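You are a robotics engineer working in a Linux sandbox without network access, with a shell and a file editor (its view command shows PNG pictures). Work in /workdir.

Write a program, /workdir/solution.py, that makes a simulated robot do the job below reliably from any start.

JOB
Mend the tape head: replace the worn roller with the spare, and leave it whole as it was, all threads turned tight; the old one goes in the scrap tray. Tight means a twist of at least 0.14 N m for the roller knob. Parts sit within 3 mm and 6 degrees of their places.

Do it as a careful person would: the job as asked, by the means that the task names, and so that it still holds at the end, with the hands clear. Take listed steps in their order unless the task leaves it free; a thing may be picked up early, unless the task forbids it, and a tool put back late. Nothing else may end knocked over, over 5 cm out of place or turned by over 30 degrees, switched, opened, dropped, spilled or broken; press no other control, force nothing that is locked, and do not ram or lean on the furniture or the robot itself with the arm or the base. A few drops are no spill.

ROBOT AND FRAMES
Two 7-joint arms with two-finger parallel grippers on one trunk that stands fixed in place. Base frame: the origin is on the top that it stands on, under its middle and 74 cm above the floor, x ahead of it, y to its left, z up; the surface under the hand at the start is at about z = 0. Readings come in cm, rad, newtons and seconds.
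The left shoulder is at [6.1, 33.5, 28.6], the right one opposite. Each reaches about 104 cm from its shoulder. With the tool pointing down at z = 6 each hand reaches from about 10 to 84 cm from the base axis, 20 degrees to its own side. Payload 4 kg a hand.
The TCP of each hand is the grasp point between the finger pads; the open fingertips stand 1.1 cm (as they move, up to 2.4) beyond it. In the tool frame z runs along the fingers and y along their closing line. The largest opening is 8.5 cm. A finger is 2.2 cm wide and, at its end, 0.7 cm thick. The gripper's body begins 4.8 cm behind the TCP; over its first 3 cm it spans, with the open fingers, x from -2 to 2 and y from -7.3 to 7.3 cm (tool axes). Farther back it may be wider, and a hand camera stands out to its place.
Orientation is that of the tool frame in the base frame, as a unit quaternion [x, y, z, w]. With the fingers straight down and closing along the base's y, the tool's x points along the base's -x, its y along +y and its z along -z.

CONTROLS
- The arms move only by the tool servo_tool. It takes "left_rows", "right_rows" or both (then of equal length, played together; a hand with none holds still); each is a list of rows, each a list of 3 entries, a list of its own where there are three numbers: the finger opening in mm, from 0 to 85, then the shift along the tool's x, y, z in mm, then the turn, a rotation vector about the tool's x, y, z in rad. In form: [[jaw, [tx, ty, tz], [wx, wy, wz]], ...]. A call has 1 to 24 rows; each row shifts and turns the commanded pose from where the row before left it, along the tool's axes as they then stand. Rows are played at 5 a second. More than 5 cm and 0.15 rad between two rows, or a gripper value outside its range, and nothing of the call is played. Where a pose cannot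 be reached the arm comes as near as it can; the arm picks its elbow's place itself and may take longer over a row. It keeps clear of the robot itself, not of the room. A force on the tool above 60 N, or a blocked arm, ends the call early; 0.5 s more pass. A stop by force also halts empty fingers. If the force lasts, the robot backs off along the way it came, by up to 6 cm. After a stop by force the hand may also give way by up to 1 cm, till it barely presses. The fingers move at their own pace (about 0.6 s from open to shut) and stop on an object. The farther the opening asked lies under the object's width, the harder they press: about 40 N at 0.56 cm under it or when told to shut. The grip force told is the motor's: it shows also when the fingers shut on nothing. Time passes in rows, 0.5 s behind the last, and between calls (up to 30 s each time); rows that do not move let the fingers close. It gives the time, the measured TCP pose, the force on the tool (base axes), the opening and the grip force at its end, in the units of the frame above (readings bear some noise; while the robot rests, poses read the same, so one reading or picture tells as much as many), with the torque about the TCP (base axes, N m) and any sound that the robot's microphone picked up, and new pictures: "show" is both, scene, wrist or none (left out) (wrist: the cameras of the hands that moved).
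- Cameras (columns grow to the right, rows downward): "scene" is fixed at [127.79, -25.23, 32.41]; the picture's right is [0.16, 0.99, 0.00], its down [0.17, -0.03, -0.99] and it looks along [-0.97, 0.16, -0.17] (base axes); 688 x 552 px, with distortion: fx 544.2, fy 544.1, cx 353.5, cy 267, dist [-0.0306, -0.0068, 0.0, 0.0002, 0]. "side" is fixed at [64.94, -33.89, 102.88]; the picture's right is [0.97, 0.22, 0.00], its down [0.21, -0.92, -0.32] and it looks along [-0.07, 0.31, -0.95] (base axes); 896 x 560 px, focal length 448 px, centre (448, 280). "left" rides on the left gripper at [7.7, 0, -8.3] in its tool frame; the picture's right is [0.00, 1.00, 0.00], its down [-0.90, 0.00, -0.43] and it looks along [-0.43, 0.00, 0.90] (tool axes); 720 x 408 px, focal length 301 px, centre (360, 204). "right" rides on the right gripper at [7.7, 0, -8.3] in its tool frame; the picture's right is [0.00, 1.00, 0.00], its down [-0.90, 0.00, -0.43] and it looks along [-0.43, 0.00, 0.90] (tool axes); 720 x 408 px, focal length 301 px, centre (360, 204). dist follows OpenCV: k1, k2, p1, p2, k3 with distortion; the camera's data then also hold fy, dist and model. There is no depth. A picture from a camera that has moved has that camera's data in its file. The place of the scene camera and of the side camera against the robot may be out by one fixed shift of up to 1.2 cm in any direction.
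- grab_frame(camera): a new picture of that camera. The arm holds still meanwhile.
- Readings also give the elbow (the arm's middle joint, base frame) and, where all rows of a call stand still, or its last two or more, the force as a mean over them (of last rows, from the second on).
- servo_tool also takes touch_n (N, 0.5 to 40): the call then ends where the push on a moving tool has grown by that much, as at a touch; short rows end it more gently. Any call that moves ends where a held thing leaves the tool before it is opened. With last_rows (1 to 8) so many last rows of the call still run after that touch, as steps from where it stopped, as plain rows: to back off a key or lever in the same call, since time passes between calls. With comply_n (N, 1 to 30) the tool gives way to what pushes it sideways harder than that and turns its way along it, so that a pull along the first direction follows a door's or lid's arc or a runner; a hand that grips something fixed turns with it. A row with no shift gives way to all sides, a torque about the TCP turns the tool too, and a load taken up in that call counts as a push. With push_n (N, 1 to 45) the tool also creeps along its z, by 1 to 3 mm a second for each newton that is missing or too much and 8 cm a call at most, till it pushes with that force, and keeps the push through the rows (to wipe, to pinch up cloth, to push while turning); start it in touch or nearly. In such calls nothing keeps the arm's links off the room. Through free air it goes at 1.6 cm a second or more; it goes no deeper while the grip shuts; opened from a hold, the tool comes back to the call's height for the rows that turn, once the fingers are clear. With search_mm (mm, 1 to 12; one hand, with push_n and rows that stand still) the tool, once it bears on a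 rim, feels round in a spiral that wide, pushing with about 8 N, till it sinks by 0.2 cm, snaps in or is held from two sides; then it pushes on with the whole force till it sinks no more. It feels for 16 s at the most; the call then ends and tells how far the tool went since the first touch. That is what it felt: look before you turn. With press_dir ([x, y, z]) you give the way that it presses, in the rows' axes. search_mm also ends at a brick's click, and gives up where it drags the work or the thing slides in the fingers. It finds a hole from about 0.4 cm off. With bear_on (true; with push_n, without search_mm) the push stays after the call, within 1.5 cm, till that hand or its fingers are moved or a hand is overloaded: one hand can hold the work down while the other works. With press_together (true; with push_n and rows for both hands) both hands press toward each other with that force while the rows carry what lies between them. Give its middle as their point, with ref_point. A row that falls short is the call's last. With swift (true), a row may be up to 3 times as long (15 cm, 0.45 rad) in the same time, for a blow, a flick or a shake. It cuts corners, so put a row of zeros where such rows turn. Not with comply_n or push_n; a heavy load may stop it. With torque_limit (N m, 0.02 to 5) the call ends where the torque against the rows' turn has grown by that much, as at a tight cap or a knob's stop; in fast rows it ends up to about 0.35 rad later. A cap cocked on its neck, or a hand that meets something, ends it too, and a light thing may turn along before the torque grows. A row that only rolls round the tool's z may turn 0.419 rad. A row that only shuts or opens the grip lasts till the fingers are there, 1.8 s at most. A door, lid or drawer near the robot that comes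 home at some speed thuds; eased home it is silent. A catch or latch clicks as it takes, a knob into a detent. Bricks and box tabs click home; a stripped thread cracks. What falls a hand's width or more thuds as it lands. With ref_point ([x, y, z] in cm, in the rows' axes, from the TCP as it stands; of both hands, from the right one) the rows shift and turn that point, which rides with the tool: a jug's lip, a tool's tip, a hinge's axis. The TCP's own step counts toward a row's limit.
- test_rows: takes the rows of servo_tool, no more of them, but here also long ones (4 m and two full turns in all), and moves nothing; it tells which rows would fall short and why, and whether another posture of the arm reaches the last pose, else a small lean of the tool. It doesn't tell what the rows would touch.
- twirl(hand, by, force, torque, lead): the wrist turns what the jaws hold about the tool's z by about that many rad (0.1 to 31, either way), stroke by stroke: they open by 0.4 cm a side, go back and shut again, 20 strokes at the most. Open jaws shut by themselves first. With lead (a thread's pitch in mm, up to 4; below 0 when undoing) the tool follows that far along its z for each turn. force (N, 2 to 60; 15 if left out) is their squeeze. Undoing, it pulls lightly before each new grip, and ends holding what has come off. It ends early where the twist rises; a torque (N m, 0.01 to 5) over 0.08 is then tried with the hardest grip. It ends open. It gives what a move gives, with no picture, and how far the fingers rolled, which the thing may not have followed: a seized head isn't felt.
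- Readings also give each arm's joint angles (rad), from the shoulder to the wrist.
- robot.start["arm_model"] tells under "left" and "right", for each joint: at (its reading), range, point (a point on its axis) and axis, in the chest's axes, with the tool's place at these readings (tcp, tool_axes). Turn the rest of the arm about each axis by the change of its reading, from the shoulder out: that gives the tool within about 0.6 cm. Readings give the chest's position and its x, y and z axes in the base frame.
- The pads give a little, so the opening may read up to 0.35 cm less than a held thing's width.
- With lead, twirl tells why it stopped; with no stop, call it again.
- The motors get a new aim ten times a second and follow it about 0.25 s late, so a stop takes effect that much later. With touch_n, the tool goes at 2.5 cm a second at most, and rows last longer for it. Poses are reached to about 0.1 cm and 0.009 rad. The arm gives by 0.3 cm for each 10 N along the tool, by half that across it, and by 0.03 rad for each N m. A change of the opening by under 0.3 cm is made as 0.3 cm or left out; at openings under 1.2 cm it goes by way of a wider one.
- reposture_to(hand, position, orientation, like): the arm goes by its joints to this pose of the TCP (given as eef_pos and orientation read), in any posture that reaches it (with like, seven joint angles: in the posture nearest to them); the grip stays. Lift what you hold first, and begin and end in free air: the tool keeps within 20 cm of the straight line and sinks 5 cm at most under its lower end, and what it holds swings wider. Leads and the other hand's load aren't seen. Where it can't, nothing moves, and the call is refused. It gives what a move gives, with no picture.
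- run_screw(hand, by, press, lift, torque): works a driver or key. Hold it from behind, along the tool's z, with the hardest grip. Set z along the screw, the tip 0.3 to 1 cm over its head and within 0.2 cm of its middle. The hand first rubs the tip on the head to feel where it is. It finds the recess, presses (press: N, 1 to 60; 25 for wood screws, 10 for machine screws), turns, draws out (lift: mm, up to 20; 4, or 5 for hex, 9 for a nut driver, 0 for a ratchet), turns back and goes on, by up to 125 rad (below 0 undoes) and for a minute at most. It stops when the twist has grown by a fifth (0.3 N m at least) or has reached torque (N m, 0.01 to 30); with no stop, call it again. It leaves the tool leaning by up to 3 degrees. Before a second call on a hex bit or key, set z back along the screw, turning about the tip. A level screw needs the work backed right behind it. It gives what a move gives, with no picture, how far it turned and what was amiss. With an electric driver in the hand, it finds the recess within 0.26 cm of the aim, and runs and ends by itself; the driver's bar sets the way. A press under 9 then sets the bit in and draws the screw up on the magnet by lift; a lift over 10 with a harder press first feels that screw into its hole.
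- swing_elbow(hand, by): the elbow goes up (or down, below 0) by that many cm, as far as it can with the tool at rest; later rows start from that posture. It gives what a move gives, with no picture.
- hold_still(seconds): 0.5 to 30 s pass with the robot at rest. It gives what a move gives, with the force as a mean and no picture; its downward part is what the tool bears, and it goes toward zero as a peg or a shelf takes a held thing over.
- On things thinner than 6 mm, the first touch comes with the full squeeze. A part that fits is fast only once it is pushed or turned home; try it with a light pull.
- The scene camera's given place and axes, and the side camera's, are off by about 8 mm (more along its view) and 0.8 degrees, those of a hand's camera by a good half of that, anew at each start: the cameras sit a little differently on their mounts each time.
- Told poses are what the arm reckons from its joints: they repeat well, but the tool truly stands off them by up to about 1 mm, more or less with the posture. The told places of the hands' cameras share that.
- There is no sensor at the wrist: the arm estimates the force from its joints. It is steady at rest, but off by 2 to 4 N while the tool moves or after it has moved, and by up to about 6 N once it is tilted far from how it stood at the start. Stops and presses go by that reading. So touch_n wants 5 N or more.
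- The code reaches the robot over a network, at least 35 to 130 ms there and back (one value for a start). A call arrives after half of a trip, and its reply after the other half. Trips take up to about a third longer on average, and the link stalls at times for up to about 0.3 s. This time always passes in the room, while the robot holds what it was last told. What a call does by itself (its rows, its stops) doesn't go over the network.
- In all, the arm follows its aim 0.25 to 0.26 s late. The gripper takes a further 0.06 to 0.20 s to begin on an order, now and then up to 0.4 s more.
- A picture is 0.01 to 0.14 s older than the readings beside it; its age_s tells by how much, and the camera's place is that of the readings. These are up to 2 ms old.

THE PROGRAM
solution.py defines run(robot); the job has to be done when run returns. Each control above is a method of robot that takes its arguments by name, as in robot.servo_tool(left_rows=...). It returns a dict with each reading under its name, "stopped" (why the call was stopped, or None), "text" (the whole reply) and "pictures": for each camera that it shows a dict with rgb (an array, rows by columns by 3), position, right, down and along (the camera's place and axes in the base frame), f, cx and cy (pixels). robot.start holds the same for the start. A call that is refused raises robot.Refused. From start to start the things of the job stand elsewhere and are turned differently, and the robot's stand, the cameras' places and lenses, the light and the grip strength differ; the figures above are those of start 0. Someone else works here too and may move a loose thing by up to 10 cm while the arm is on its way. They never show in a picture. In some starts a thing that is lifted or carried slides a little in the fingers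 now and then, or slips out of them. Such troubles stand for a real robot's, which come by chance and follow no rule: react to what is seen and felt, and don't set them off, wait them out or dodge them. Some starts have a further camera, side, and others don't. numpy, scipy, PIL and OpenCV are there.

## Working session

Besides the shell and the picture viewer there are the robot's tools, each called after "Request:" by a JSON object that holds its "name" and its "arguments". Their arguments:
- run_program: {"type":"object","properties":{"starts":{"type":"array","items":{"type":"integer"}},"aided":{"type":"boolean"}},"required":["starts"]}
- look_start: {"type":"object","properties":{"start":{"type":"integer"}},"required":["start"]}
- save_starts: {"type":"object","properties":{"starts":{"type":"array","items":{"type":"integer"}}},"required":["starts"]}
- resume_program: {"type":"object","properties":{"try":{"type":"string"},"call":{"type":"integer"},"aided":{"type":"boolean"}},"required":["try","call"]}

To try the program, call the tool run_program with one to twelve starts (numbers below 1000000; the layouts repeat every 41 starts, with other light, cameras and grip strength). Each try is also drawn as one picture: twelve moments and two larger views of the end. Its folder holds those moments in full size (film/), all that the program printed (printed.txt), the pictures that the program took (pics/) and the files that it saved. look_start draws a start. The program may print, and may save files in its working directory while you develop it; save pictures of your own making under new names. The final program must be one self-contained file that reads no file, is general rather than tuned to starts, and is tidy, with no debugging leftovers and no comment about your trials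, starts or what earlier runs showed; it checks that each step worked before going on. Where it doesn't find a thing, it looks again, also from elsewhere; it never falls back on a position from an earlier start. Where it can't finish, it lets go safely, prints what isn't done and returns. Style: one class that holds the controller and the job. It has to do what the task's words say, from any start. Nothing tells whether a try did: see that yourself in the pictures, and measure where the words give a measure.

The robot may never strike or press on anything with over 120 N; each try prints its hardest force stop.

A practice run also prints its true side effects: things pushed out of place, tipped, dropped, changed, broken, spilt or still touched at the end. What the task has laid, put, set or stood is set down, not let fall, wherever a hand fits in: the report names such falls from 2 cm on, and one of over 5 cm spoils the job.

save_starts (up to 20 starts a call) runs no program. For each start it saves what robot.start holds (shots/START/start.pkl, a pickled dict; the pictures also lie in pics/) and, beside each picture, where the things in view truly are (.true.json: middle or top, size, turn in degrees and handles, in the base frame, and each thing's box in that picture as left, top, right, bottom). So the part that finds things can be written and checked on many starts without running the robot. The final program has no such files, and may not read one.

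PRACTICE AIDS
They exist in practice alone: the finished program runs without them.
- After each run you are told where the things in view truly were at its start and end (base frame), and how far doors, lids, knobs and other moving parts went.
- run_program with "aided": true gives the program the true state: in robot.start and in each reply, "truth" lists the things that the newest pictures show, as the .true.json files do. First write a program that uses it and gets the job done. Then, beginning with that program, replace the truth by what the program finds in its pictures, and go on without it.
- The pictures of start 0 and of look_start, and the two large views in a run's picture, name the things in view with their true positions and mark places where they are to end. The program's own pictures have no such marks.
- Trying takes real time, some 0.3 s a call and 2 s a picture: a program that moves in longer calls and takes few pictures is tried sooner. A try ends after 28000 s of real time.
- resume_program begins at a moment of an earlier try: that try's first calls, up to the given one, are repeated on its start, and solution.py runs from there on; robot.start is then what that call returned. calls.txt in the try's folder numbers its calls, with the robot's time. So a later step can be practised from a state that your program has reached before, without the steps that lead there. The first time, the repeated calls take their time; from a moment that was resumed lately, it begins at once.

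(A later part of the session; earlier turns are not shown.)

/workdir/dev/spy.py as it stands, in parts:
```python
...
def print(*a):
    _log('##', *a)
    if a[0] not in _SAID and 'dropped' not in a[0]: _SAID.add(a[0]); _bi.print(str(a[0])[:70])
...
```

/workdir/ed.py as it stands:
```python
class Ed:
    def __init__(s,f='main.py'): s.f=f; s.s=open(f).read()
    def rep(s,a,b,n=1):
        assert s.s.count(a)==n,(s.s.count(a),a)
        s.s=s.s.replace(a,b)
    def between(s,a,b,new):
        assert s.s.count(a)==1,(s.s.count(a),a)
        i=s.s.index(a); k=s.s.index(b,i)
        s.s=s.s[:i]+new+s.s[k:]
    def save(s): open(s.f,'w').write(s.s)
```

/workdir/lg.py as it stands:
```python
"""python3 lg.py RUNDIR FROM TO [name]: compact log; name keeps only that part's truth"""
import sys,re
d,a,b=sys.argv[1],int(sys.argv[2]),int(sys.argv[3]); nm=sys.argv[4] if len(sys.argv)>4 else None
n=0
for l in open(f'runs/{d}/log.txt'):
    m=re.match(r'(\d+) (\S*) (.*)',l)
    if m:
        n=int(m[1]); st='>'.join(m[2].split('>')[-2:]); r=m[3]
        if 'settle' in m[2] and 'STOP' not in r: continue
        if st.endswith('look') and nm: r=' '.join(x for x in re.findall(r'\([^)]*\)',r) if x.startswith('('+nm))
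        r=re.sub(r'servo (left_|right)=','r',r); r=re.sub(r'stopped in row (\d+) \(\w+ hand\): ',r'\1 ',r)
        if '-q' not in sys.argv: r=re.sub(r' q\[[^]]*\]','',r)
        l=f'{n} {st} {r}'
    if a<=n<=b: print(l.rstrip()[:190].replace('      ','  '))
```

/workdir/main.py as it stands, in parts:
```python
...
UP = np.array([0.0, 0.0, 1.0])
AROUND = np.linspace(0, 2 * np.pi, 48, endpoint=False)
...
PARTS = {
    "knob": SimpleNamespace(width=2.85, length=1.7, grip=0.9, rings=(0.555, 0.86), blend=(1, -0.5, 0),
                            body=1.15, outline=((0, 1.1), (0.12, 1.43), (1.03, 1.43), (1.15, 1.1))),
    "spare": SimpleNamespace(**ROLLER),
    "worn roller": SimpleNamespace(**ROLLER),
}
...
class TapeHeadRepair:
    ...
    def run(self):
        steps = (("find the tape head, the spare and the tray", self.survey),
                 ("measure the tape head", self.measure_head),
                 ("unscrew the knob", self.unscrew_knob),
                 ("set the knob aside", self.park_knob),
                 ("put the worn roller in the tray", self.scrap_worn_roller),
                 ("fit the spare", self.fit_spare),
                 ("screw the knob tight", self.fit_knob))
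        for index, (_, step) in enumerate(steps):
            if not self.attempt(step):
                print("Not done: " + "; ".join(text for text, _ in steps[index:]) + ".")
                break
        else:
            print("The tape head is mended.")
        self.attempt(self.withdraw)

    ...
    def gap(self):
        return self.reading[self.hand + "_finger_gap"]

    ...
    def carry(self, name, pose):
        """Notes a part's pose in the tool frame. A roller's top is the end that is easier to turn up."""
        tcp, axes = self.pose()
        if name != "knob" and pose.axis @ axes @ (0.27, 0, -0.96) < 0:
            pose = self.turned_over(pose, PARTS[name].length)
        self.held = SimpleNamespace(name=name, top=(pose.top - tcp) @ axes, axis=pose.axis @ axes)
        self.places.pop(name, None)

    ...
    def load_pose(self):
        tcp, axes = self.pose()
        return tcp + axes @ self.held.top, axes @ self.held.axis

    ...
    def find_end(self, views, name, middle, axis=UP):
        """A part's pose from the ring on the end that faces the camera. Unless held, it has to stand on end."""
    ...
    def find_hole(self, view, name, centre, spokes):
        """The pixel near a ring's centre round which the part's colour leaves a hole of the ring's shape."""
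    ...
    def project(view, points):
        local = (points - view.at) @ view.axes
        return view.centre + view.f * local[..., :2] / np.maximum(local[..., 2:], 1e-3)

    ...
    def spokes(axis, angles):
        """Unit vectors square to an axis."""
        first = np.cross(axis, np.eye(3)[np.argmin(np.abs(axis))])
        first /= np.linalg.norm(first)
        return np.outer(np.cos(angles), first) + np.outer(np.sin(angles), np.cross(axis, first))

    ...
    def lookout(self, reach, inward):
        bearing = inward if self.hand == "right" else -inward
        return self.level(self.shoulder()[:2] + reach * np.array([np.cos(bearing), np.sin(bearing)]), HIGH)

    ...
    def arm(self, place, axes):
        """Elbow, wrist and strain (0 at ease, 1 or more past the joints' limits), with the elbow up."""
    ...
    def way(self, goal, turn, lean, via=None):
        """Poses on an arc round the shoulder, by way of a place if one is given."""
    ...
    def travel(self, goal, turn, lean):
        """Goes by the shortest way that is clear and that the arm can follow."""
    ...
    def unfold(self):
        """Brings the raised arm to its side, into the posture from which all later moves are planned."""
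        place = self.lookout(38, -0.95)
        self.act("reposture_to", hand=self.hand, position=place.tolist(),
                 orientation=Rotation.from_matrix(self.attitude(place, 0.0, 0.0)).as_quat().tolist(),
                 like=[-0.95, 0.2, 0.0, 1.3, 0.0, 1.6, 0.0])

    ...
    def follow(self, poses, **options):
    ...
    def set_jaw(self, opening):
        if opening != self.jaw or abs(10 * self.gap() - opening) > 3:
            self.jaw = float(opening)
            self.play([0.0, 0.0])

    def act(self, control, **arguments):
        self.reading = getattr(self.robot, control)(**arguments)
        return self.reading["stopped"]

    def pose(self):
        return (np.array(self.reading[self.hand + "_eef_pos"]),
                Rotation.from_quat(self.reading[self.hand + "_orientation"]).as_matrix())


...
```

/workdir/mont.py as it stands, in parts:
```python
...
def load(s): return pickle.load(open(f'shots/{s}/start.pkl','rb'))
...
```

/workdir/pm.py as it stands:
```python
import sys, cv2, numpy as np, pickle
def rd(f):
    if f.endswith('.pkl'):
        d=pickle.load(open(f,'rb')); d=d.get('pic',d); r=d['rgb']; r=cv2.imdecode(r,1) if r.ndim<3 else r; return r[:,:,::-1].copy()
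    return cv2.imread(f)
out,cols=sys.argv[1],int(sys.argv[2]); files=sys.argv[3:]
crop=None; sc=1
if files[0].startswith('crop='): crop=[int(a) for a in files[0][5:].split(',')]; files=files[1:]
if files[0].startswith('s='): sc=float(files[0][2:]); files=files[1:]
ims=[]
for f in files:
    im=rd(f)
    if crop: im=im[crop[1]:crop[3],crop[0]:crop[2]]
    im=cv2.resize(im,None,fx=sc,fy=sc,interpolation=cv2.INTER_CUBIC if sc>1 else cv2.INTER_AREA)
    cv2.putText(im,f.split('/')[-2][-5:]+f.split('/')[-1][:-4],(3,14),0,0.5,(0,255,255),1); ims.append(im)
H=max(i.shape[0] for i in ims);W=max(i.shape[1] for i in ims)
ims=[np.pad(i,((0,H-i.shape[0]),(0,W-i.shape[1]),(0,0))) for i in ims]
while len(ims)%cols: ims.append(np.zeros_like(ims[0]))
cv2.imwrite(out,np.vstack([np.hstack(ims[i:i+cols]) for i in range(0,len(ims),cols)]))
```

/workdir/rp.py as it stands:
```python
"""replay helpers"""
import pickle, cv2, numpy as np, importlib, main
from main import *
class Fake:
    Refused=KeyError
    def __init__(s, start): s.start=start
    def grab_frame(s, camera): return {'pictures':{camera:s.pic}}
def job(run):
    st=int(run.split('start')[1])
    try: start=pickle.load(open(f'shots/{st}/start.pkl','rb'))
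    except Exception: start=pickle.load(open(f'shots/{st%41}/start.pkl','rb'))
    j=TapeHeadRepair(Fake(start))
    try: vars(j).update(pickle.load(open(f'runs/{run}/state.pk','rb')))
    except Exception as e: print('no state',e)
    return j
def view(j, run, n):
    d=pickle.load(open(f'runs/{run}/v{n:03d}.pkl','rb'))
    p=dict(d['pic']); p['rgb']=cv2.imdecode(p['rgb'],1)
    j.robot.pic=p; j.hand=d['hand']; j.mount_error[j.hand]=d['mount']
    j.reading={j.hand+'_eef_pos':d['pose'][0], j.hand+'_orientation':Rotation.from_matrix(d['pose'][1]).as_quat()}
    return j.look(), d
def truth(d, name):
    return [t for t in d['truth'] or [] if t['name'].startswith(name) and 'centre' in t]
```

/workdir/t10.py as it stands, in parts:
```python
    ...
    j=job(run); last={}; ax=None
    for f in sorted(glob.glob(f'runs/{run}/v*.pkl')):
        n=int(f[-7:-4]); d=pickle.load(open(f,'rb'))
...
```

```bash
cd /workdir && python3 lg.py 021_start1 258 268 roll -q | cut -c1-200; python3 lg.py 021_start9 352 366 roll | cut -c1-200; ls runs/021_start9/film; python3 - <<'E'
import cv2
im=cv2.imread('/workdir/runs/021_start9/film.png'); cv2.imwrite('/workdir/v/a.png',im[600:])
E
```

```text
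258 back_off hold_ secon=1.0 t507 p[28.13,-63.84,42.02] F[-2.4,-0.4,0.4] Tz0.01 g8.51/0.1 q[-1.8,-2.4,-1.9,2.4]
260 unwind>travel r3 t508 p[28.11,-64.01,42.02] F[-1.0,0.1,0.2] Tz0.02 g8.51/0.1 q[-1.8,-2.4,-1.9,2.4]
261 unwind>unfold repos t520 p[28.1,-63.88,41.98] F[-1.5,0.9,0.5] Tz0.06 g8.51/0.0 q[-0.0,0.0,1.7,0.0]
  stance {place: [42.09,-25.0,14.0],turn: 0.0,lean: 0.0,opening: 85.0,room: 10.39,score: 1.2}
263 hover>travel r20 t525 p[42.16,-25.04,14.05] F[-0.9,-0.2,0.6] Tz0.04 g8.51/0.1 q[-0.5,0.3,0.8,-0.3]
264 inspect>look (roller,[42.6,-29.1,0.9],0,22.0)
  stance {place: [42.96,-32.95,14.0],turn: 0.0,lean: 0.0,opening: 85.0,room: 10.39,score: 1.2}
266 hover>travel r5 t527 p[42.9,-32.99,13.99] F[-2.1,0.4,0.4] Tz0.05 g8.51/0.1 q[-0.4,0.2,0.8,-0.2]
267 inspect>look (roller,[42.6,-29.1,0.9],0,22.0)
  find_end {top: [42.57,-28.97,1.6],axis: [0.0,0.0,1.0]}
  grasp_stance [{place: [42.57,-28.97,2.5],turn: 0.0,lean: 0.0,opening: 44.5,room: 1.4,score: 1.2},2.85]
268 pick>set_jaw r2 t528 p[42.89,-32.99,13.99] F[-2.1,0.5,0.5] Tz0.04 g4.53/0.0 q[-0.4,0.2,0.8,-0.2]
352 inspect>look (roller,[59.9,12.5,1.5],90,64.0)
  stance {place: [56.35,13.19,28.0],turn: 0.0,lean: 0.0,opening: 85.0,room: 17.35,score: 1.2}
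354 hover>travel r9 t628 p[56.43,13.09,27.97] F[-0.4,0.4,-0.8] Tz0.03 g8.46/0.1
355 guesses>look (roller,[59.9,12.5,1.5],90,64.0)
  stance {place: [60.95,16.36,14.0],turn: 0.0,lean: 0.0,opening: 85.0,room: 3.47,score: 1.2}
357 hover>travel r9 t631 p[60.9,16.43,13.95] F[0.4,-0.5,-1.7] Tz0.13 g8.46/0.0
358 inspect>look (roller,[59.9,12.5,1.5],90,64.0)
  stance {place: [58.1,8.88,14.0],turn: 0.0,lean: 0.0,opening: 85.0,room: 3.93,score: 1.2}
360 hover>travel r5 t633 p[58.13,8.84,14.1] F[1.0,1.0,-2.4] Tz-0.06 g8.46/0.1
361 inspect>look (roller,[59.9,12.5,1.5],90,64.0)
  find_end None
  stance {place: [53.92,14.76,14.0],turn: 0.0,lean: 0.0,opening: 85.0,room: 4.9,score: 1.2}
363 hover>travel r5 t635 p[53.88,14.74,14.0] F[-0.4,0.2,-2.3] Tz0.08 g8.46/0.2
364 inspect>look (roller,[59.9,12.5,1.5],90,64.0)
  fit_outline {top: [59.2,12.81,1.45],axis: [-0.9,0.44,-0.04]}
  find_end None
## fit_knob: the hand cannot get to the knob
365 back_off hold_ secon=1.0 t637 p[53.89,14.7,13.99] F[-0.3,0.1,-2.2] Tz0.06 g8.46/0.0
366 back_off>move r1 touch=15 t638 p[53.89,14.7,13.99] F[-0.3,0.1,-2.2] Tz0.07 g8.46/0.1
  stance {place: [61.38,16.17,14.0],turn: 0.0,lean: 0.0,opening: 85.0,room: 3.45,score: 1.2}
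00_0s.png
01_25s.png
02_45s.png
03_72s.png
04_88s.png
05_243s.png
06_337s.png
07_394s.png
08_464s.png
09_581s.png
10_681s.png
11_776s.png
```

View /workdir/v/a.png

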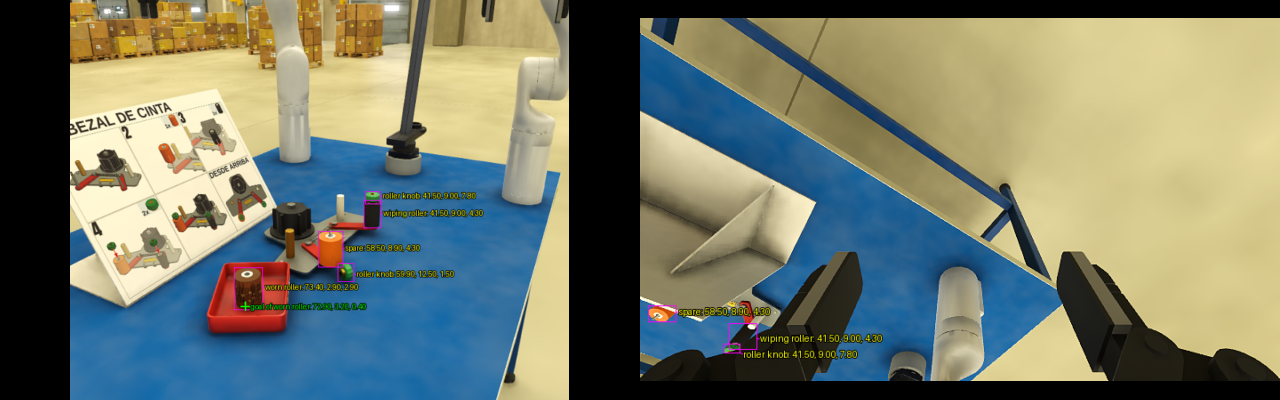

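```bash
cd /workdir && python3 lg.py 021_start5 128 160 worn | cut -c1-150 | grep -v "stance {"; echo; python3 lg.py 021_start1 108 128 worn | cut -c1-150| grep -v "stance {"; grep -h "the held thing left" runs/01[2-9]*/log.txt runs/02*/log.txt | grep -v "^##" | awk '{print $2}' | sort | uniq -c
```

```text
128 squeeze>set_jaw r2 t370 p[46.41,-14.1,5.28] F[1.1,2.3,-1.0] Tz0.17 g3.95/35.2
129 pull_worn_roller>move r6 touch=12 t372 p[46.45,-14.09,6.84] F[1.8,-0.1,-3.8] Tz-0.14 g3.95/35.2
130 pull_worn_roller>move r9 t374 p[46.47,-14.16,13.29] F[1.7,-1.0,-2.3] Tz-0.07 g3.95/35.3
132 carry_to>travel r7 t376 p[34.79,-8.94,10.99] F[1.1,-0.3,-1.5] Tz0.12 g3.95/34.9
## DROP worn roller [34.79, -8.94, 10.99] 7 11
133 carry_to>travel r3 t377 p[34.24,-8.5,11.0] F[1.4,-1.9,-2.4] Tz0.06 g4.86/0.1
134 travel>set_jaw r2 t379 p[34.24,-8.5,10.99] F[1.4,-2.0,-2.3] Tz0.07 g3.19/0.0
## scrap_worn_roller: dropped
135 back_off hold_ secon=1.0 t380 p[34.24,-8.5,10.99] F[1.4,-1.8,-2.3] Tz0.07 g3.19/0.0
136 back_off>set_jaw r2 t381 p[34.24,-8.51,10.98] F[1.4,-2.0,-2.3] Tz0.08 g4.6/0.0
137 back_off>move r7 touch=15 t383 p[34.26,-8.52,13.97] F[-1.4,-0.4,-2.9] Tz-0.11 g4.6/0.1
139 hover>travel r5 t385 p[27.94,-8.03,18.06] F[0.9,-1.0,-1.6] Tz0.0 g4.6/0.2
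140 locate_tray>look (worn r,[30.9,-5.8,2.4],90,65.0)
  find_tray {centre: [28.0,-8.0,0.0]}
141 inspect>set_jaw r2 t387 p[27.96,-8.03,18.06] F[0.7,-1.2,-1.6] Tz-0.01 g8.51/0.1
143 hover>travel r5 t388 p[31.69,-5.38,13.97] F[0.5,0.2,1.3] Tz0.26 g8.51/0.1
144 inspect>look (worn r,[30.9,-5.8,2.4],90,65.0)
146 hover>travel r5 t390 p[36.81,-11.64,13.99] F[0.0,0.2,-0.1] Tz0.04 g8.51/0.0
147 inspect>look (worn r,[30.9,-5.8,2.4],90,65.0)
149 hover>travel r5 t392 p[29.73,-12.43,14.0] F[1.1,-0.2,-1.0] Tz0.02 g8.51/0.0
150 inspect>look (worn r,[30.9,-5.8,2.4],90,65.0)
152 hover>travel r9 t395 p[34.29,-8.44,27.99] F[-1.1,-1.0,0.3] Tz0.02 g8.51/0.0
153 guesses>look (worn r,[30.9,-5.8,2.4],90,65.0)
155 hover>travel r10 t398 p[28.08,-3.0,13.97] F[0.7,-0.3,0.3] Tz0.3 g8.51/0.1
156 inspect>look (worn r,[30.9,-5.8,2.4],90,65.0)
158 hover>travel r5 t400 p[34.03,-8.34,14.01] F[-1.5,0.9,-1.0] Tz0.08 g8.51/0.1
159 inspect>look (worn r,[30.9,-5.8,2.4],90,65.0)
  find_end None

108 pull_worn_roller>move r6 touch=12 t339 p[46.47,-8.96,6.69] F[0.0,-3.1,-2.8] Tz-0.03 g4.0/38.0
109 pull_worn_roller>move r9 t342 p[46.47,-8.84,13.39] F[-1.4,-0.7,-0.6] Tz-0.17 g4.0/38.3
111 carry_to>travel r8 t344 p[32.28,-1.4,10.97] F[-1.1,0.5,-0.8] Tz-0.19 g4.0/38.5
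## DROP worn roller [32.28, -1.4, 10.97] 8 12
112 carry_to>travel r3 t345 p[32.76,-0.53,11.06] F[-1.6,0.6,0.5] Tz0.0 g4.81/0.1
113 travel>set_jaw r2 t346 p[32.81,-0.57,11.09] F[-1.7,1.3,-0.1] Tz-0.04 g3.2/0.1
## scrap_worn_roller: dropped
114 back_off hold_ secon=1.0 t348 p[32.81,-0.57,11.09] F[-1.7,1.4,-0.2] Tz-0.05 g3.2/0.0
115 back_off>set_jaw r2 t349 p[32.81,-0.57,11.09] F[-1.6,1.3,-0.1] Tz-0.05 g4.6/0.1
116 back_off>move r6 touch=15 t351 p[32.77,-0.57,13.96] F[-0.7,-0.5,-0.6] Tz-0.02 g4.6/0.2
118 hover>travel r8 t354 p[24.99,-0.04,18.01] F[-0.1,-0.4,0.0] Tz-0.12 g4.6/0.0
119 locate_tray>look (worn r,[29.7,2.4,2.4],90,34.0)
  find_tray {centre: [25.0,0.0,0.0]}
120 inspect>set_jaw r2 t355 p[25.01,-0.04,18.0] F[-0.1,-0.4,0.0] Tz-0.11 g8.49/0.0
122 hover>travel r5 t357 p[29.76,2.0,14.03] F[-1.2,0.8,1.1] Tz-0.05 g8.49/0.0
123 inspect>look (worn r,[29.7,2.4,2.4],90,34.0)
125 hover>travel r5 t359 p[35.9,-3.15,13.97] F[-2.3,2.4,0.6] Tz-0.14 g8.49/0.0
126 inspect>look (worn r,[29.7,2.4,2.4],90,34.0)
128 hover>travel r5 t360 p[28.9,-5.21,14.04] F[-0.7,0.4,0.0] Tz0.04 g8.49/0.1
      1 back_off>move
      1 fit_spare>fetch>pick>move
      3 fit_spare>fetch>set_aside>carry_to>travel
      1 fit_spare>fetch>set_aside>put_down>travel
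      9 fit_spare>travel
```

```bash
cd /workdir && python3 - <<'E'
import glob,re,collections
S=collections.defaultdict(list)
for f in sorted(glob.glob('runs/01[6-9]*/log.txt')+glob.glob('runs/02*/log.txt')):
    L=open(f).read().split('\n'); span=None
    for i,l in enumerate(L):
        m=re.match(r'\s+grasp_stance .*\},([\d.]+)\]',l)
        if m: span=float(m[1])
        if re.search(r'(pick|lift)>squeeze>set_jaw',l):
            g0=re.search(r' g([\d.]+)/([\d.]+)',L[i-2]); g1=re.search(r' g([\d.]+)/([\d.]+)',l)
            if g0 and g1 and span: S[(l.split()[1][:8],span)].append((float(g0[1]),float(g1[1]),f[5:-8],l.split()[0]))
for k,v in S.items():
    v.sort(); print(k,len(v),'low',v[:2],'\n    high',v[-5:])
E
```

```text
('fit_spar', 4.0) 128 low [(3.82, 3.82, '020_start39', '1371'), (3.85, 3.85, '021_start21', '185')] 
    high [(4.02, 4.02, '020_start39', '929'), (4.02, 4.02, '020_start39', '967'), (4.02, 4.02, '021_start39', '255'), (4.02, 4.02, '021_start9', '292'), (4.16, 4.12, '021_start37', '268')]
('fit_knob', 2.85) 97 low [(2.79, 2.79, '018_start28', '206'), (2.79, 2.79, '019_start17', '172')] 
    high [(2.89, 2.89, '021_start25', '348'), (2.89, 2.89, '021_start39', '358'), (2.89, 2.89, '021_start9', '334'), (2.91, 2.91, '020_start13', '1115'), (2.91, 2.91, '021_start2', '434')]
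('park_kno', 2.85) 11 low [(2.79, 2.79, '020_start25', '111'), (2.84, 2.84, '021_start7', '105')] 
    high [(2.88, 2.88, '020_start16', '100'), (2.89, 2.89, '020_start19', '100'), (2.89, 2.89, '020_start39', '122'), (2.89, 2.89, '020_start9', '102'), (2.89, 2.89, '021_start9', '102')]
('scrap_wo', 4.0) 9 low [(3.94, 3.86, '020_start19', '439'), (3.94, 3.94, '021_start39', '179')] 
    high [(3.96, 3.96, '021_start7', '184'), (3.98, 3.98, '020_start39', '243'), (3.98, 3.98, '021_start9', '163'), (4.04, 3.87, '021_start25', '159'), (4.13, 4.13, '021_start2', '161')]
('fit_spar', 5.0) 2 low [(5.64, 5.59, '021_start14', '297'), (5.76, 5.64, '021_start14', '257')] 
    high [(5.64, 5.59, '021_start14', '297'), (5.76, 5.64, '021_start14', '257')]
('scrap_wo', 5.0) 1 low [(5.0, 5.0, '021_start21', '146')] 
    high [(5.0, 5.0, '021_start21', '146')]
```

```bash
cd /workdir && cat > e7.py <<'E'
from ed import Ed
e=Ed()
e.rep('''from itertools import permutations, product
''','''from contextlib import suppress
from itertools import permutations, product
''')
e.rep('''# The arm. Fingers and hand are spheres (x, y, z, radius) in the tool frame; a finger's y counts
# from its pad.''','''# The arm. Fingers and hand are spheres (x, y, z, radius) in the tool frame; a finger's y counts
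# from its pad, and its last sphere is the room that it closes through.''')
e.rep('''(0, 1.3, -1.8, 1.5), (0, 2.1, -4.0, 1.8))''','''(0, 1.3, -1.8, 1.5), (0, 2.1, -4.0, 1.8), (0, -0.6, 1.5, 0.6))''')
e.rep('''        self.set_jaw(10 * self.span[name] - 2)
        self.carry(name, pose)
''','''        self.set_jaw(10 * self.span[name] - 2)
        if self.gap() > self.span[name] + 0.1:
            self.dead_ends.append(self.pose())
            raise RuntimeError(f"the fingers close on more than the {name}")
        self.carry(name, pose)
''')
e.rep('''            grasps = [(0, 0, (ahead,), max(-tip, -0.6), 1.0, part.width), (0, 0, (back,), min(tip, 1.0), 1.0, part.width)]
        else:
            grasps = [(abs(shift) / 2, shift, (ahead, back), lean, 1.0, part.width)
                      for shift in (0, 1.6, -1.6) for lean in ((-0.6, 1.0) if name == "spare" else (0.0,))]
            grasps.append((1.5, 0, (left, right), 0.0, 1.0, part.length))
''','''            grasps = [(0, 0, (ahead,), max(-tip, -0.6), 1.0, part.width),
                      (0, 0, (back,), min(tip, 1.0), 1.0, part.width), by_ends]
        else:
            grasps = [(abs(shift) / 2, shift, (ahead, back), lean, 1.0, part.width)
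                      for shift in (0, 1.6, -1.6) for lean in ((-0.6, 1.0) if name == "spare" else (0.0,))]
            grasps.append(by_ends)
''')
e.rep('''        # A grasp is (what speaks against it, shift along the axis, turns, lean, depth, span).
''','''        # A grasp is (what speaks against it, shift along the axis, turns, lean, depth, span).
        by_ends = (1.5, (part.body - part.length) / 2, (left, right), 0.0, 1.0, part.length)
''')
e.rep('''        self.set_jaw(10 * self.span[name] - 8)''','''        self.set_jaw(max(10 * self.span[name] - 8, 12))''')
e.rep('''        if abs(self.reading[self.hand + "_joint angles"][4]) > 1.9:
            self.travel(self.lookout(38, -0.95), 0.0, 0.0)
            self.unfold()
''','''        for bearing in (-0.95, -0.6, -0.25, -0.6, -0.95):
            if abs(self.reading[self.hand + "_joint angles"][4]) > 1.9:
                self.travel(self.lookout(38, bearing), 0.0, 0.0)
                with suppress(self.robot.Refused):
                    self.unfold()
''')
e.save()
E
python3 e7.py; python3 lg.py 021_start2 150 172 worn | cut -c1-160 | grep -v "stance {"; python3 lg.py 021_start13 243 258 roll | cut -c1-160;  python3 lg.py 021_start7 428 444 roll | cut -c1-160
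```

```text
150 pick>set_jaw r2 t382 p[53.79,-17.69,14.0] F[-0.3,-1.8,1.8] Tz0.04 g5.63/0.1
152 pick>travel r10 t385 p[58.14,-15.04,8.87] F[-0.5,-1.5,3.5] Tz0.15 g5.63/0.1
153 has_moved>look (worn r,[59.6,-15.9,2.0],90,-119.0)
  has_moved False
154 pick>move r12 touch=8 t388 p[58.09,-15.08,3.13] F[-1.0,-1.6,4.0] Tz0.0 g5.63/0.0
157 has_moved>look (worn r,[59.6,-15.9,2.0],90,-119.0)
  has_moved False
158 lift>set_jaw r2 t392 p[58.33,-14.72,3.33] F[-1.2,2.5,9.3] Tz-0.04 g4.54/3.0
159 lift>set_jaw r2 t393 p[58.37,-14.65,3.39] F[-0.7,2.6,10.1] Tz0.07 g4.13/14.3
160 lift>move r2 t394 p[58.07,-15.28,3.4] F[0.8,1.3,5.4] Tz-0.03 g4.13/14.4
161 squeeze>set_jaw r2 t395 p[58.05,-15.33,3.4] F[1.4,1.4,4.0] Tz-0.03 g4.13/35.9
162 lift>move r3 t396 p[58.02,-15.18,5.89] F[0.1,-1.4,-1.9] Tz-0.07 g4.13/36.2
164 carry_to>travel r23 t402 p[20.76,-15.64,7.87] F[0.0,-1.1,0.3] Tz0.1 g4.13/36.0
165 scrap_worn_roller>look (worn r,[21.9,-14.6,6.0],79,-8.0)
  find_tray {centre: [22.0,-15.0,0.0]}
166 measure_load>look (worn r,[22.0,-14.6,6.0],79,-8.0)
  find_end None
167 lower_to>move r24 touch=6 t407 p[20.74,-15.66,4.6] F[-0.7,-1.1,1.9] Tz0.09 g4.13/35.3 STOP 18 the force on the tool changed by as mu
168 measure_load>look (worn r,[21.9,-14.6,2.8],79,-11.0)
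  find_end None
169 release>set_jaw r2 t408 p[20.74,-15.66,4.59] F[-0.5,-0.9,2.1] Tz0.09 g4.42/0.0
170 release>set_jaw r2 t410 p[20.74,-15.66,4.59] F[-0.7,-0.8,1.9] Tz0.09 g5.6/0.0
171 release>move r5 t412 p[20.73,-15.62,10.66] F[-0.8,-1.0,1.8] Tz0.06 g5.6/0.1
244 has_moved>look (roller,[71.7,25.2,0.9],180,105.0)
  has_moved False
245 lift>set_jaw r2 t510 p[71.71,25.88,2.77] F[1.3,-0.7,0.4] Tz-0.13 g3.33/0.0
246 lift>set_jaw r2 t511 p[71.71,25.88,2.77] F[1.4,-0.6,0.4] Tz-0.12 g2.88/18.4
247 lift>move r3 t512 p[71.74,25.81,3.42] F[0.7,-0.6,-1.6] Tz-0.18 g2.88/17.9
248 squeeze>set_jaw r2 t513 p[71.74,25.83,3.41] F[0.5,-0.4,-2.0] Tz-0.17 g2.88/37.4
249 lift>move r3 t514 p[71.75,25.92,5.68] F[1.9,-0.9,-0.2] Tz-0.22 g2.88/38.0
250 measure_load>look (roller,[71.6,25.2,3.8],180,104.0)
  find_end None
  stance {place: [69.0,26.0,2.23],turn: 0.0,lean: 1.15,opening: 44.5,room: 1.47,score: 1.2}
252 carry_to>travel r24 t520 p[67.9,26.16,8.08] F[-1.0,0.4,-0.2] Tz-0.36 g2.88/37.4
253 carry_to>travel r7 t522 p[66.99,26.24,7.96] F[-0.3,0.7,1.8] Tz-0.17 g2.88/38.0
254 measure_load>look (roller,[69.0,26.0,7.7],80,105.0)
  find_end None
255 lower_to>move r24 touch=6 t528 p[67.03,26.21,3.3] F[-0.4,0.3,0.5] Tz-0.18 g2.88/37.6
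256 lower_to>move r24 touch=6 t529 p[67.14,26.38,3.26] F[-0.4,-1.3,0.9] Tz0.2 g2.88/36.9 STOP 3 the arm was blocked (forearm on somethin the left forearm leant 
257 measure_load>look (roller,[69.1,26.1,3.0],80,104.0)
  find_end None
## fit_knob: something is under the knob
258 back_off hold_ secon=1.0 t531 p[67.12,26.47,3.25] F[-0.4,-2.2,1.2] Tz0.24 g2.88/37.0  the left forearm leant on something, up to 7 N | hardest press of base
428 pick>travel r5 t766 p[56.99,24.17,8.6] F[0.8,-1.0,0.3] Tz-0.01 g4.48/0.0
429 has_moved>look (roller,[57.0,24.0,0.9],0,12.0)
  has_moved False
430 pick>move r12 touch=8 t769 p[56.93,24.02,2.57] F[-1.0,0.4,-1.5] Tz0.09 g4.48/0.1
432 has_moved>look (roller,[57.0,24.0,0.9],0,12.0)
  has_moved False
433 lift>set_jaw r2 t771 p[57.0,24.12,2.6] F[-1.9,-1.8,-0.7] Tz-0.02 g3.4/0.1
434 lift>set_jaw r2 t772 p[57.01,24.11,2.67] F[-1.3,-0.2,0.0] Tz0.06 g2.88/17.4
435 lift>move r2 t774 p[56.97,24.15,3.16] F[-1.9,-0.3,-0.2] Tz-0.1 g2.88/17.1
436 squeeze>set_jaw r2 t775 p[56.98,24.15,3.16] F[-1.9,-0.3,-0.3] Tz-0.09 g2.88/29.4
437 lift>move r3 t776 p[57.0,24.14,5.67] F[-2.2,-1.3,-1.1] Tz-0.18 g2.88/29.3
438 measure_load>look (roller,[57.0,24.1,3.8],0,12.0)
  find_end {top: [56.99,24.12,4.73],axis: [0.0,-0.01,1.0]}
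440 start_thread>travel r19 t781 p[58.42,9.07,13.05] F[-2.2,-0.9,1.0] Tz0.09 g2.88/29.4
441 measure_load>look (roller,[58.4,9.0,11.3],0,83.0)
  find_end None
## fit_knob: the knob is not seen in the fingers
442 back_off hold_ secon=1.0 t783 p[58.44,9.07,13.06] F[-1.8,-0.6,1.3] Tz0.12 g2.88/29.6
443 back_off>move r2 touch=15 t784 p[58.4,9.09,13.97] F[-2.3,-0.8,-1.0] Tz-0.09 g2.88/28.7
444 measure_load>look (roller,[58.4,9.1,12.2],0,83.0)
  find_end {top: [58.35,9.2,13.09],axis: [0.01,0.0,1.0]}
```

```bash
cd /workdir && grep -E "^(24[7-9]|25[0-9]|26[0-6]) " runs/021_start13/log.txt | cut -d' ' -f1,3- | cut -c1-330 | sed 's/F\[[^]]*\]//'; grep -l "leant\|blocked" runs/0[12]*/log.txt; python3 pm.py v/a.png 2 crop=200,120,520,408 s=2 runs/021_start7/v441.pkl runs/021_start7/v444.pkl
```

```text
247 servo left_=3 t512 p[71.74,25.81,3.42]  Tz-0.18 g2.88/17.9 q[0.9,-1.4,1.7,-0.9]  
248 servo left_=2 t513 p[71.74,25.83,3.41]  Tz-0.17 g2.88/37.4 q[0.9,-1.4,1.7,-0.9]  
249 servo left_=3 t514 p[71.75,25.92,5.68]  Tz-0.22 g2.88/38.0 q[1.0,-1.4,1.8,-0.9]  
250 [(spare,[68.5,9.0,4.3],0,25.0),(roller,[71.6,25.2,3.8],180,104.0),(worn r,[89.6,-2.2,2.9],0,137.0)]
252 servo left_=24 t520 p[67.9,26.16,8.08]  Tz-0.36 g2.88/37.4 q[1.3,-2.1,0.7,1.1]  
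253 servo left_=7 t522 p[66.99,26.24,7.96]  Tz-0.17 g2.88/38.0 q[1.4,-2.9,1.4,1.6]  
254 [(spare,[68.5,9.0,4.3],0,25.0),(roller,[69.0,26.0,7.7],80,105.0),(worn r,[89.6,-2.2,2.9],0,137.0)]
255 servo left_=24 touch=6 t528 p[67.03,26.21,3.3]  Tz-0.18 g2.88/37.6 q[1.4,-3.1,1.4,1.5]  
256 servo left_=24 touch=6 t529 p[67.14,26.38,3.26]  Tz0.2 g2.88/36.9 q[1.6,-3.1,1.4,1.1] STOP stopped in row 3 (left hand): the arm was blocked (forearm on somethin the left forearm leant on something, up to 57 N | hardest press of base, trunk or arm so far: 41 N | stops so far: 1
257 [(spare,[68.5,9.0,4.3],0,25.0),(roller,[69.1,26.1,3.0],80,104.0),(worn r,[89.6,-2.2,2.9],0,137.0)]
258 hold_ secon=1.0 t531 p[67.12,26.47,3.25]  Tz0.24 g2.88/37.0 q[1.6,-3.1,1.4,1.1]  the left forearm leant on something, up to 7 N | hardest press of base, trunk or arm so far: 41 N | stops so far: 1
259 servo left_=22 touch=15 t536 p[67.13,26.39,14.04]  Tz-0.34 g2.88/37.8 q[1.7,-2.7,1.5,1.3]  hardest press of base, trunk or arm so far: 41 N | stops so far: 1
261 servo left_=24 t542 p[31.77,63.18,14.12]  Tz0.12 g2.88/37.7 q[1.9,-1.2,1.7,1.3]  hardest press of base, trunk or arm so far: 41 N | stops so far: 1
262 servo left_=16 t545 p[28.31,63.88,42.1]  Tz-0.07 g2.88/37.7 q[1.7,-0.5,1.9,0.6]  hardest press of base, trunk or arm so far: 41 N | stops so far: 1
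263 repos t550 p[28.07,63.9,41.96]  Tz-0.04 g2.88/37.8 q[0.1,-0.0,1.7,0.0]  hardest press of base, trunk or arm so far: 41 N | stops so far: 1
264 [(spare,[68.5,9.0,4.3],0,25.0),(roller,[28.4,64.3,40.0],146,83.0),(worn r,[89.6,-2.2,2.9],0,137.0)]
266 servo left_=24 t556 p[35.76,57.35,8.1]  Tz-0.22 g2.88/37.4 q[-0.2,0.0,0.0,0.3]  hardest press of base, trunk or arm so far: 41 N | stops so far: 1
runs/021_start13/log.txt
```

View /workdir/v/a.png

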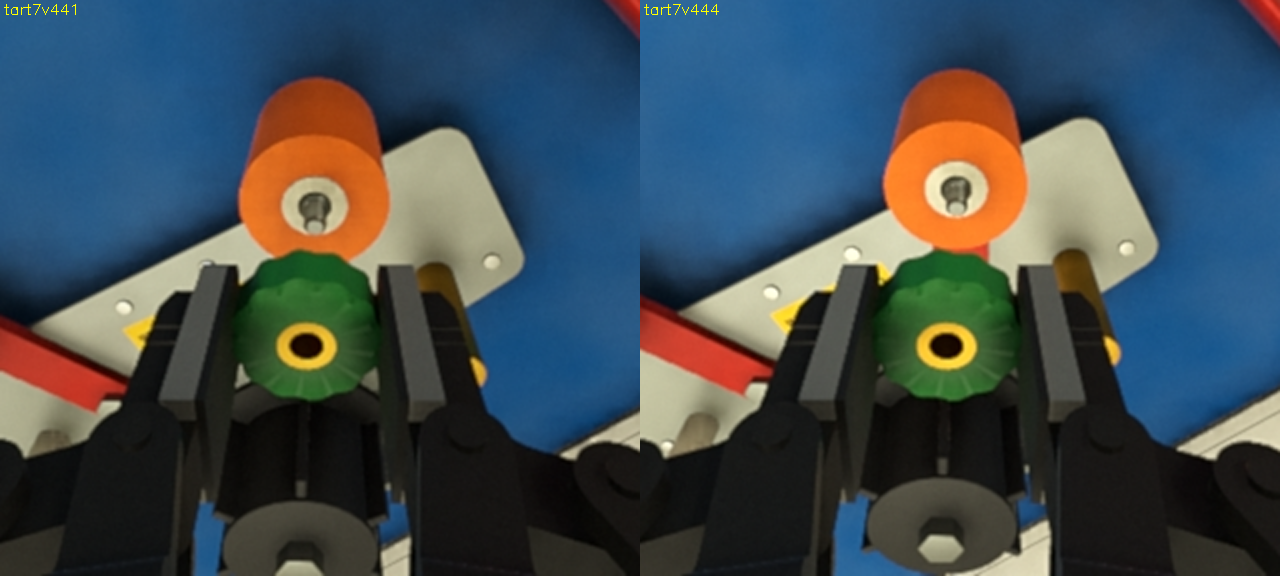

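```bash
cd /workdir && cat > t15.py <<'E'
import glob,re,numpy as np
for f in sorted(glob.glob('runs/01[89]*/log.txt')):
    Q=[]
    for l in open(f):
        m=re.search(r'^(\d+) (\S+) .* p\[([^]]*)\].* q\[([^]]*)\]',l)
        if m and not m[2].startswith('survey'): Q.append([float(a) for a in m[4].split(',')]+[float(m[3].split(',')[2])])
    Q=np.array(Q); print(f[5:-8],'q3',Q[:,0].min(),Q[:,0].max(),'q5',Q[:,1].min(),Q[:,1].max(),'q6',Q[:,2].min(),Q[:,2].max())
E
python3 t15.py; grep -n -i "swing" *.py dev/*.py | head -5; cat > t16.py <<'E'
"""find_hole scores in all in-hand and inspect frames"""
from rp import *
import glob,sys,collections,os
S=collections.defaultdict(list); last=[0]
mm=cv2.minMaxLoc
def spy(*a):
    r=mm(*a); last[0]=r[1]; return r
main.cv2.minMaxLoc=spy
for run in sorted(os.listdir('runs')):
    if not run.startswith(tuple(sys.argv[1:])): continue
    j=job(run); R_=collections.defaultdict(list)
    for f in sorted(glob.glob(f'runs/{run}/v*.pkl')):
        n=int(f.split('/v')[1][:-4]); d=pickle.load(open(f,'rb'))
        if not any(k in d['stack'] for k in ('measure_load','inspect','measure_head')): continue
        v,d=view(j,run,n); tcp,R=j.pose()
        for t in d['truth']:
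            if 'centre' in t and t['name'][:4] in('spar','worn','roll') and t['tilt']<4 and np.linalg.norm((t['centre']-tcp)[:2])<5:
                name={'spar':'spare','worn':'worn roller','roll':'knob'}[t['name'][:4]]
                if 'measure_load' in d['stack'] and np.linalg.norm(t['centre']-tcp)>2.5: continue
                if 'measure_load' not in d['stack'] and name!='knob' and any(u['name'][:4]=='roll' and 'centre' in u and np.linalg.norm(np.subtract(u['centre'],t['centre']))<4 for u in d['truth']): continue
                top=np.array(t['centre'])+UP*PARTS[name].length/2
                px=j.project(v,top)
                if not(30<px[0]<690 and 30<px[1]<380): continue
                j.find_hole(v,name,top,PARTS[name].rings[0]*j.spokes(UP,AROUND)); R_[name].append((round(last[0],2),n))
    print(run,{k:(sorted(v)[:2],np.median([a for a,_ in v])) for k,v in R_.items()})
E
timeout 500 python3 t16.py 019 021 | sed 's/np.float64//g'
```

```text
018_start10 q3 -1.2 0.9 q5 -0.7 0.9 q6 0.1 1.7
018_start11 q3 -0.9 0.7 q5 -0.6 0.7 q6 0.2 1.7
018_start18 q3 -1.0 0.5 q5 -0.6 0.9 q6 -1.1 1.7
018_start19 q3 -1.2 0.4 q5 -0.3 1.0 q6 0.4 1.7
018_start23 q3 -1.1 0.9 q5 -0.7 0.9 q6 0.2 1.7
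018_start25 q3 -0.9 0.7 q5 -0.6 0.7 q6 0.4 1.7
018_start28 q3 -1.0 0.5 q5 -0.4 0.9 q6 0.2 1.7
018_start33 q3 -1.2 0.4 q5 -0.3 1.0 q6 0.4 1.7
018_start34 q3 -1.0 0.5 q5 -0.5 0.9 q6 -0.1 1.7
018_start35 q3 -0.9 0.7 q5 -0.6 0.7 q6 -0.2 1.7
018_start39 q3 -1.2 0.4 q5 -0.3 1.0 q6 0.2 1.7
018_start40 q3 -0.9 0.7 q5 -0.6 0.7 q6 0.5 1.7
019_start15 q3 -1.0 0.3 q5 -0.3 0.9 q6 0.4 1.7
019_start17 q3 -0.9 0.3 q5 -0.2 0.8 q6 0.5 1.7
019_start26 q3 -1.1 0.9 q5 -0.7 0.9 q6 0.4 1.7
019_start27 q3 -1.0 0.3 q5 -0.2 0.9 q6 0.4 1.7
019_start29 q3 -1.0 0.3 q5 -0.3 0.9 q6 0.5 1.7
019_start30 q3 -1.0 0.3 q5 -0.3 0.9 q6 0.5 1.7
019_start31 q3 -1.0 0.3 q5 -0.3 0.9 q6 0.5 1.7
019_start32 q3 -1.1 0.9 q5 -0.7 0.9 q6 0.3 1.7
019_start38 q3 -1.0 0.3 q5 -0.3 0.9 q6 0.4 1.7
019_start40 q3 -0.9 0.7 q5 -0.6 0.7 q6 0.5 1.7
019_start6 q3 -1.1 0.9 q5 -0.7 0.9 q6 0.3 1.7
019_start8 q3 -1.0 0.3 q5 -0.2 0.9 q6 0.4 1.7
main.py:899:        """Tool axes. Unturned, the camera is on the side away from the shoulder; a lean swings the fingers to its side."""
solution.py:893:        """Tool axes. Unturned, the camera is on the side away from the shoulder; a lean swings the fingers to its side."""
dev/e7.py:33:    out = b.call('swing_elbow', hand=h, by=10.0); b.show(h, 'sw'); b.extra(out); Q()
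dev/main_v1.py:803:        """Tool axes. Unturned, the camera is on the side away from the shoulder; a lean swings the fingers to its side."""
dev/main_v2.py:833:        """Tool axes. Unturned, the camera is on the side away from the shoulder; a lean swings the fingers to its side."""
019_start15 {'knob': ([(0.9, 86), (0.9, 163)], (0.935)), 'worn roller': ([(0.95, 113), (0.95, 116)], (0.96)), 'spare': ([(0.89, 147), (0.91, 157)], (0.97))}
019_start17 {'knob': ([(0.91, 56), (0.91, 88)], (0.94)), 'worn roller': ([(0.96, 102), (0.97, 104)], (0.97)), 'spare': ([(0.9, 156), (0.91, 146)], (0.9450000000000001))}
019_start26 {'knob': ([(0.79, 49), (0.82, 46)], (0.92)), 'worn roller': ([(0.93, 114), (0.95, 104)], (0.955)), 'spare': ([(0.91, 158), (0.92, 155)], (0.96))}
019_start27 {'knob': ([(0.86, 50), (0.86, 166)], (0.93)), 'worn roller': ([(0.95, 118), (0.96, 106)], (0.96)), 'spare': ([(0.92, 150), (0.93, 124)], (0.93))}
019_start29 {'knob': ([(0.89, 38), (0.89, 163)], (0.94)), 'worn roller': ([(0.96, 103), (0.97, 105)], (0.97)), 'spare': ([(0.91, 157), (0.92, 154)], (0.93))}
019_start30 {'knob': ([(0.85, 192), (0.87, 87)], (0.92)), 'worn roller': ([(0.92, 118), (0.94, 115)], (0.96)), 'spare': ([(0.89, 183), (0.9, 150)], (0.94))}
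019_start31 {'knob': ([(0.84, 47), (0.86, 50)], (0.925)), 'worn roller': ([(0.96, 115), (0.96, 118)], (0.965)), 'spare': ([(0.9, 197), (0.91, 194)], (0.97))}
019_start32 {'knob': ([(0.83, 41), (0.83, 44)], (0.92)), 'worn roller': ([(0.97, 105), (0.97, 118)], (0.975)), 'spare': ([(0.89, 158), (0.92, 155)], (0.96))}
019_start38 {'knob': ([(0.89, 165), (0.91, 56)], (0.94)), 'worn roller': ([(0.97, 104), (0.97, 106)], (0.97)), 'spare': ([(0.9, 149), (0.9, 159)], (0.96))}
019_start40 {'knob': ([(0.92, 41), (0.92, 159)], (0.935)), 'worn roller': ([(0.93, 103), (0.93, 105)], (0.94)), 'spare': ([(0.92, 146), (0.92, 156)], (0.93))}
019_start6 {'knob': ([(0.89, 37), (0.89, 49)], (0.93)), 'worn roller': ([(0.94, 117), (0.94, 120)], (0.945)), 'spare': ([(0.87, 161), (0.89, 126)], (0.9))}
019_start8 {'knob': ([(0.77, 53), (0.78, 50)], (0.885)), 'worn roller': ([(0.94, 100), (0.94, 115)], (0.945)), 'spare': ([(0.88, 141), (0.88, 156)], (0.895))}
021_start1 {'knob': ([(0.82, 267), (0.86, 247)], (0.89)), 'worn roller': ([(0.95, 87), (0.97, 84)], (0.96)), 'spare': ([(0.89, 208), (0.92, 170)], (0.95))}
021_start13 {'knob': ([(0.86, 376), (0.88, 333)], (0.94)), 'worn roller': ([(0.97, 81), (0.98, 84)], (0.975)), 'spare': ([(0.91, 180), (0.92, 164)], (0.955))}
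021_start14 {'knob': ([(0.85, 88), (0.87, 56)], (0.935)), 'worn roller': ([(0.95, 126), (0.97, 123)], (0.96)), 'spare': ([(0.95, 129), (0.96, 157)], (0.965))}
021_start2 {'knob': ([(0.84, 47), (0.88, 50)], (0.93)), 'spare': ([(0.82, 250), (0.84, 247)], (0.91))}
021_start21 {'knob': ([(0.86, 85), (0.88, 50)], (0.93)), 'spare': ([(0.85, 365), (0.86, 315)], (0.88))}
021_start24 {'knob': ([(0.82, 281), (0.88, 41)], (0.93)), 'worn roller': ([(0.97, 79), (0.97, 82)], (0.97)), 'spare': ([(0.84, 164), (0.95, 137)], (0.955))}
021_start25 {'knob': ([(0.86, 53), (0.87, 38)], (0.935)), 'worn roller': ([(0.95, 82)], (0.95)), 'spare': ([(0.88, 272), (0.91, 282)], (0.935))}
021_start37 {'knob': ([(0.89, 56), (0.91, 38)], (0.95)), 'worn roller': ([(0.96, 157), (0.96, 160)], (0.98)), 'spare': ([(0.93, 122), (0.93, 128)], (0.95))}
021_start39 {'knob': ([(0.9, 105), (0.91, 108)], (0.945)), 'worn roller': ([(0.93, 85), (0.93, 91)], (0.93)), 'spare': ([(0.84, 269), (0.84, 300)], (0.9))}
021_start5 {'knob': ([(0.65, 89), (0.69, 83)], (0.95)), 'worn roller': ([(0.97, 83), (0.97, 89)], (0.97)), 'spare': ([(0.95, 180)], (0.95))}
021_start7 {'knob': ([(0.89, 438), (0.9, 441)], (0.935)), 'worn roller': ([(0.96, 92), (0.96, 174)], (0.965)), 'spare': ([(0.71, 299), (0.73, 307)], (0.9))}
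021_start9 {'knob': ([(0.88, 106), (0.89, 109)], (0.94)), 'worn roller': ([(0.87, 180), (0.93, 183)], (0.965)), 'spare': ([(0.89, 202), (0.89, 306)], (0.92))}
```

```bash
cd /workdir && cat > t17.py <<'E'
from rp import *
run='021_start7'; j=job(run); rng=np.random.default_rng(1)
v,d=view(j,run,438); j.held=True
tcp,R=j.pose(); r=j.find_end([v],'knob',np.array([57,24.1,3.8]),UP); print(r); j.carry('knob',r)
v,d=view(j,run,441); top,axis=j.load_pose(); print(top,axis)
ls=main.least_squares
def spy(*a,**k):
    f=ls(*a,**k); print('  ',np.round(f.x,2),len(f.fun),np.median(np.abs(f.fun)).round(3)); return f
main.least_squares=spy
print(j.find_end([v],'knob',top-axis*.85,axis))
E
python3 t17.py
```

```text
namespace(top=array([56.99350778, 24.11537931,  4.72583918]), axis=array([ 3.93266971e-05, -8.69961525e-03,  9.99962157e-01]))
[58.44584209  9.05019724 12.1060572 ] [0.00334963 0.00329988 0.99998895]
   [58.35  9.14 12.08] 5 0.008
   [62.91 15.76 20.83 -1.2   0.25  0.56] 49 0.0
   [62.91 15.76 20.83 -1.2   0.25  0.56] 22 0.0
   [62.91 15.76 20.83 -1.2   0.25  0.56] 22 0.024
   [62.91 15.76 20.83 -1.2   0.25  0.56] 22 0.024
   [62.91 15.76 20.83 -1.2   0.25  0.56] 22 0.024
None
```

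```bash
cd /workdir && cat > e8.py <<'E'
from ed import Ed
e=Ed()
e.rep('''            return x[:3], tilt.apply(axis), x[5]
''','''            return start + x[:3], tilt.apply(axis), x[5]
''')
e.rep('''        x = np.r_[least_squares(offsets, top).x, 0, 0, radius]
''','''        start, x = least_squares(offsets, top).x, np.r_[np.zeros(5), radius]
''')
e.rep('''        self.follow(max(ways, key=lambda way: way[0])[1])
''','''        self.follow(max(ways, key=lambda way: way[0])[1])
        self.raise_elbow()

    def raise_elbow(self):
        """Keeps the elbow near the top of its circle, where the planning takes it to be."""
        sag = self.arm(*self.pose())[0][2] - self.reading[self.hand + "_elbow"][2]
        if sag > 8:
            with suppress(self.robot.Refused):
                self.act("swing_elbow", hand=self.hand, by=float(sag - 2))
''')
e.save()
E
python3 e8.py; python3 t17.py; sed -n 25,40p dev/e7.py; grep -rn "sw " runs/00*/printed.txt | head; timeout 400 python3 t4.py 019
```

```text
namespace(top=array([56.99350494, 24.11537994,  4.72583593]), axis=array([ 3.93371595e-05, -8.69961472e-03,  9.99962157e-01]))
[58.44584059  9.05019473 12.10605396] [0.00334963 0.00329989 0.99998895]
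   [58.35  9.14 12.08] 5 0.008
   [ 0.06  0.04  0.06 -0.   -0.    0.55] 49 0.003
   [ 0.06  0.04  0.06 -0.   -0.    0.56] 49 0.002
   [ 0.06  0.04  0.06 -0.   -0.    0.55] 49 0.003
   [ 0.06  0.04  0.06 -0.   -0.    0.56] 49 0.002
   [ 0.06  0.04  0.06 -0.   -0.    0.55] 49 0.002
namespace(top=array([58.40546224,  9.18244829, 12.14185248]), axis=array([ 5.93652884e-03, -9.51493233e-05,  9.99982374e-01]))
        b.move(h, np.r_[sp[:2], 3.5]-R[:, 2]*12, R); Q(); b.kn(h, 'v1', ())
        b.move(h, np.r_[sp[:2], 3.5], R, step=2); Q(); b.kn('side', 'v2', ()); b.kn('scene', 'v3', ()); b.kn(h, 'v4', ())
    b.grip(h, 0); b.move(h, b.cmd[h][0]+[0, 0, 12]); Q(); b.kn(h, 'v5', ('spare',))
    b.move(h, [30, -12, 25]); Q()
    p, R = b.pose(h); q = np.array(b.last[h+'_joint angles']); q[6] += 1.0
    R2 = R @ Rot.from_rotvec([0, 0, -1.0]).as_matrix()
    out = b.call('reposture_to', hand=h, position=p.tolist(), orientation=Rot.from_matrix(R2).as_quat().tolist(), like=q.tolist()); b.show(h, 'rep', p, R2); b.extra(out); Q()
    b.sync(h); b.move(h, b.cmd[h][0]); Q()
    out = b.call('swing_elbow', hand=h, by=10.0); b.show(h, 'sw'); b.extra(out); Q()
knob 67 mean [-0.11 -0.   -0.13 -0.22  0.32] sd [0.12 0.09 0.09 0.4  0.86] max [0.41 0.19 0.4  1.13 1.83]
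worn roller 24 mean [-0.16  0.01 -0.06  1.16  0.17] sd [0.12 0.1  0.06 1.26 0.52] max [0.34 0.19 0.2  3.07 1.31]
spare 65 mean [-0.02 -0.02  0.08  0.6  -0.05] sd [0.09 0.09 0.11 0.93 0.28] max [0.23 0.15 0.36 3.71 0.79]
```

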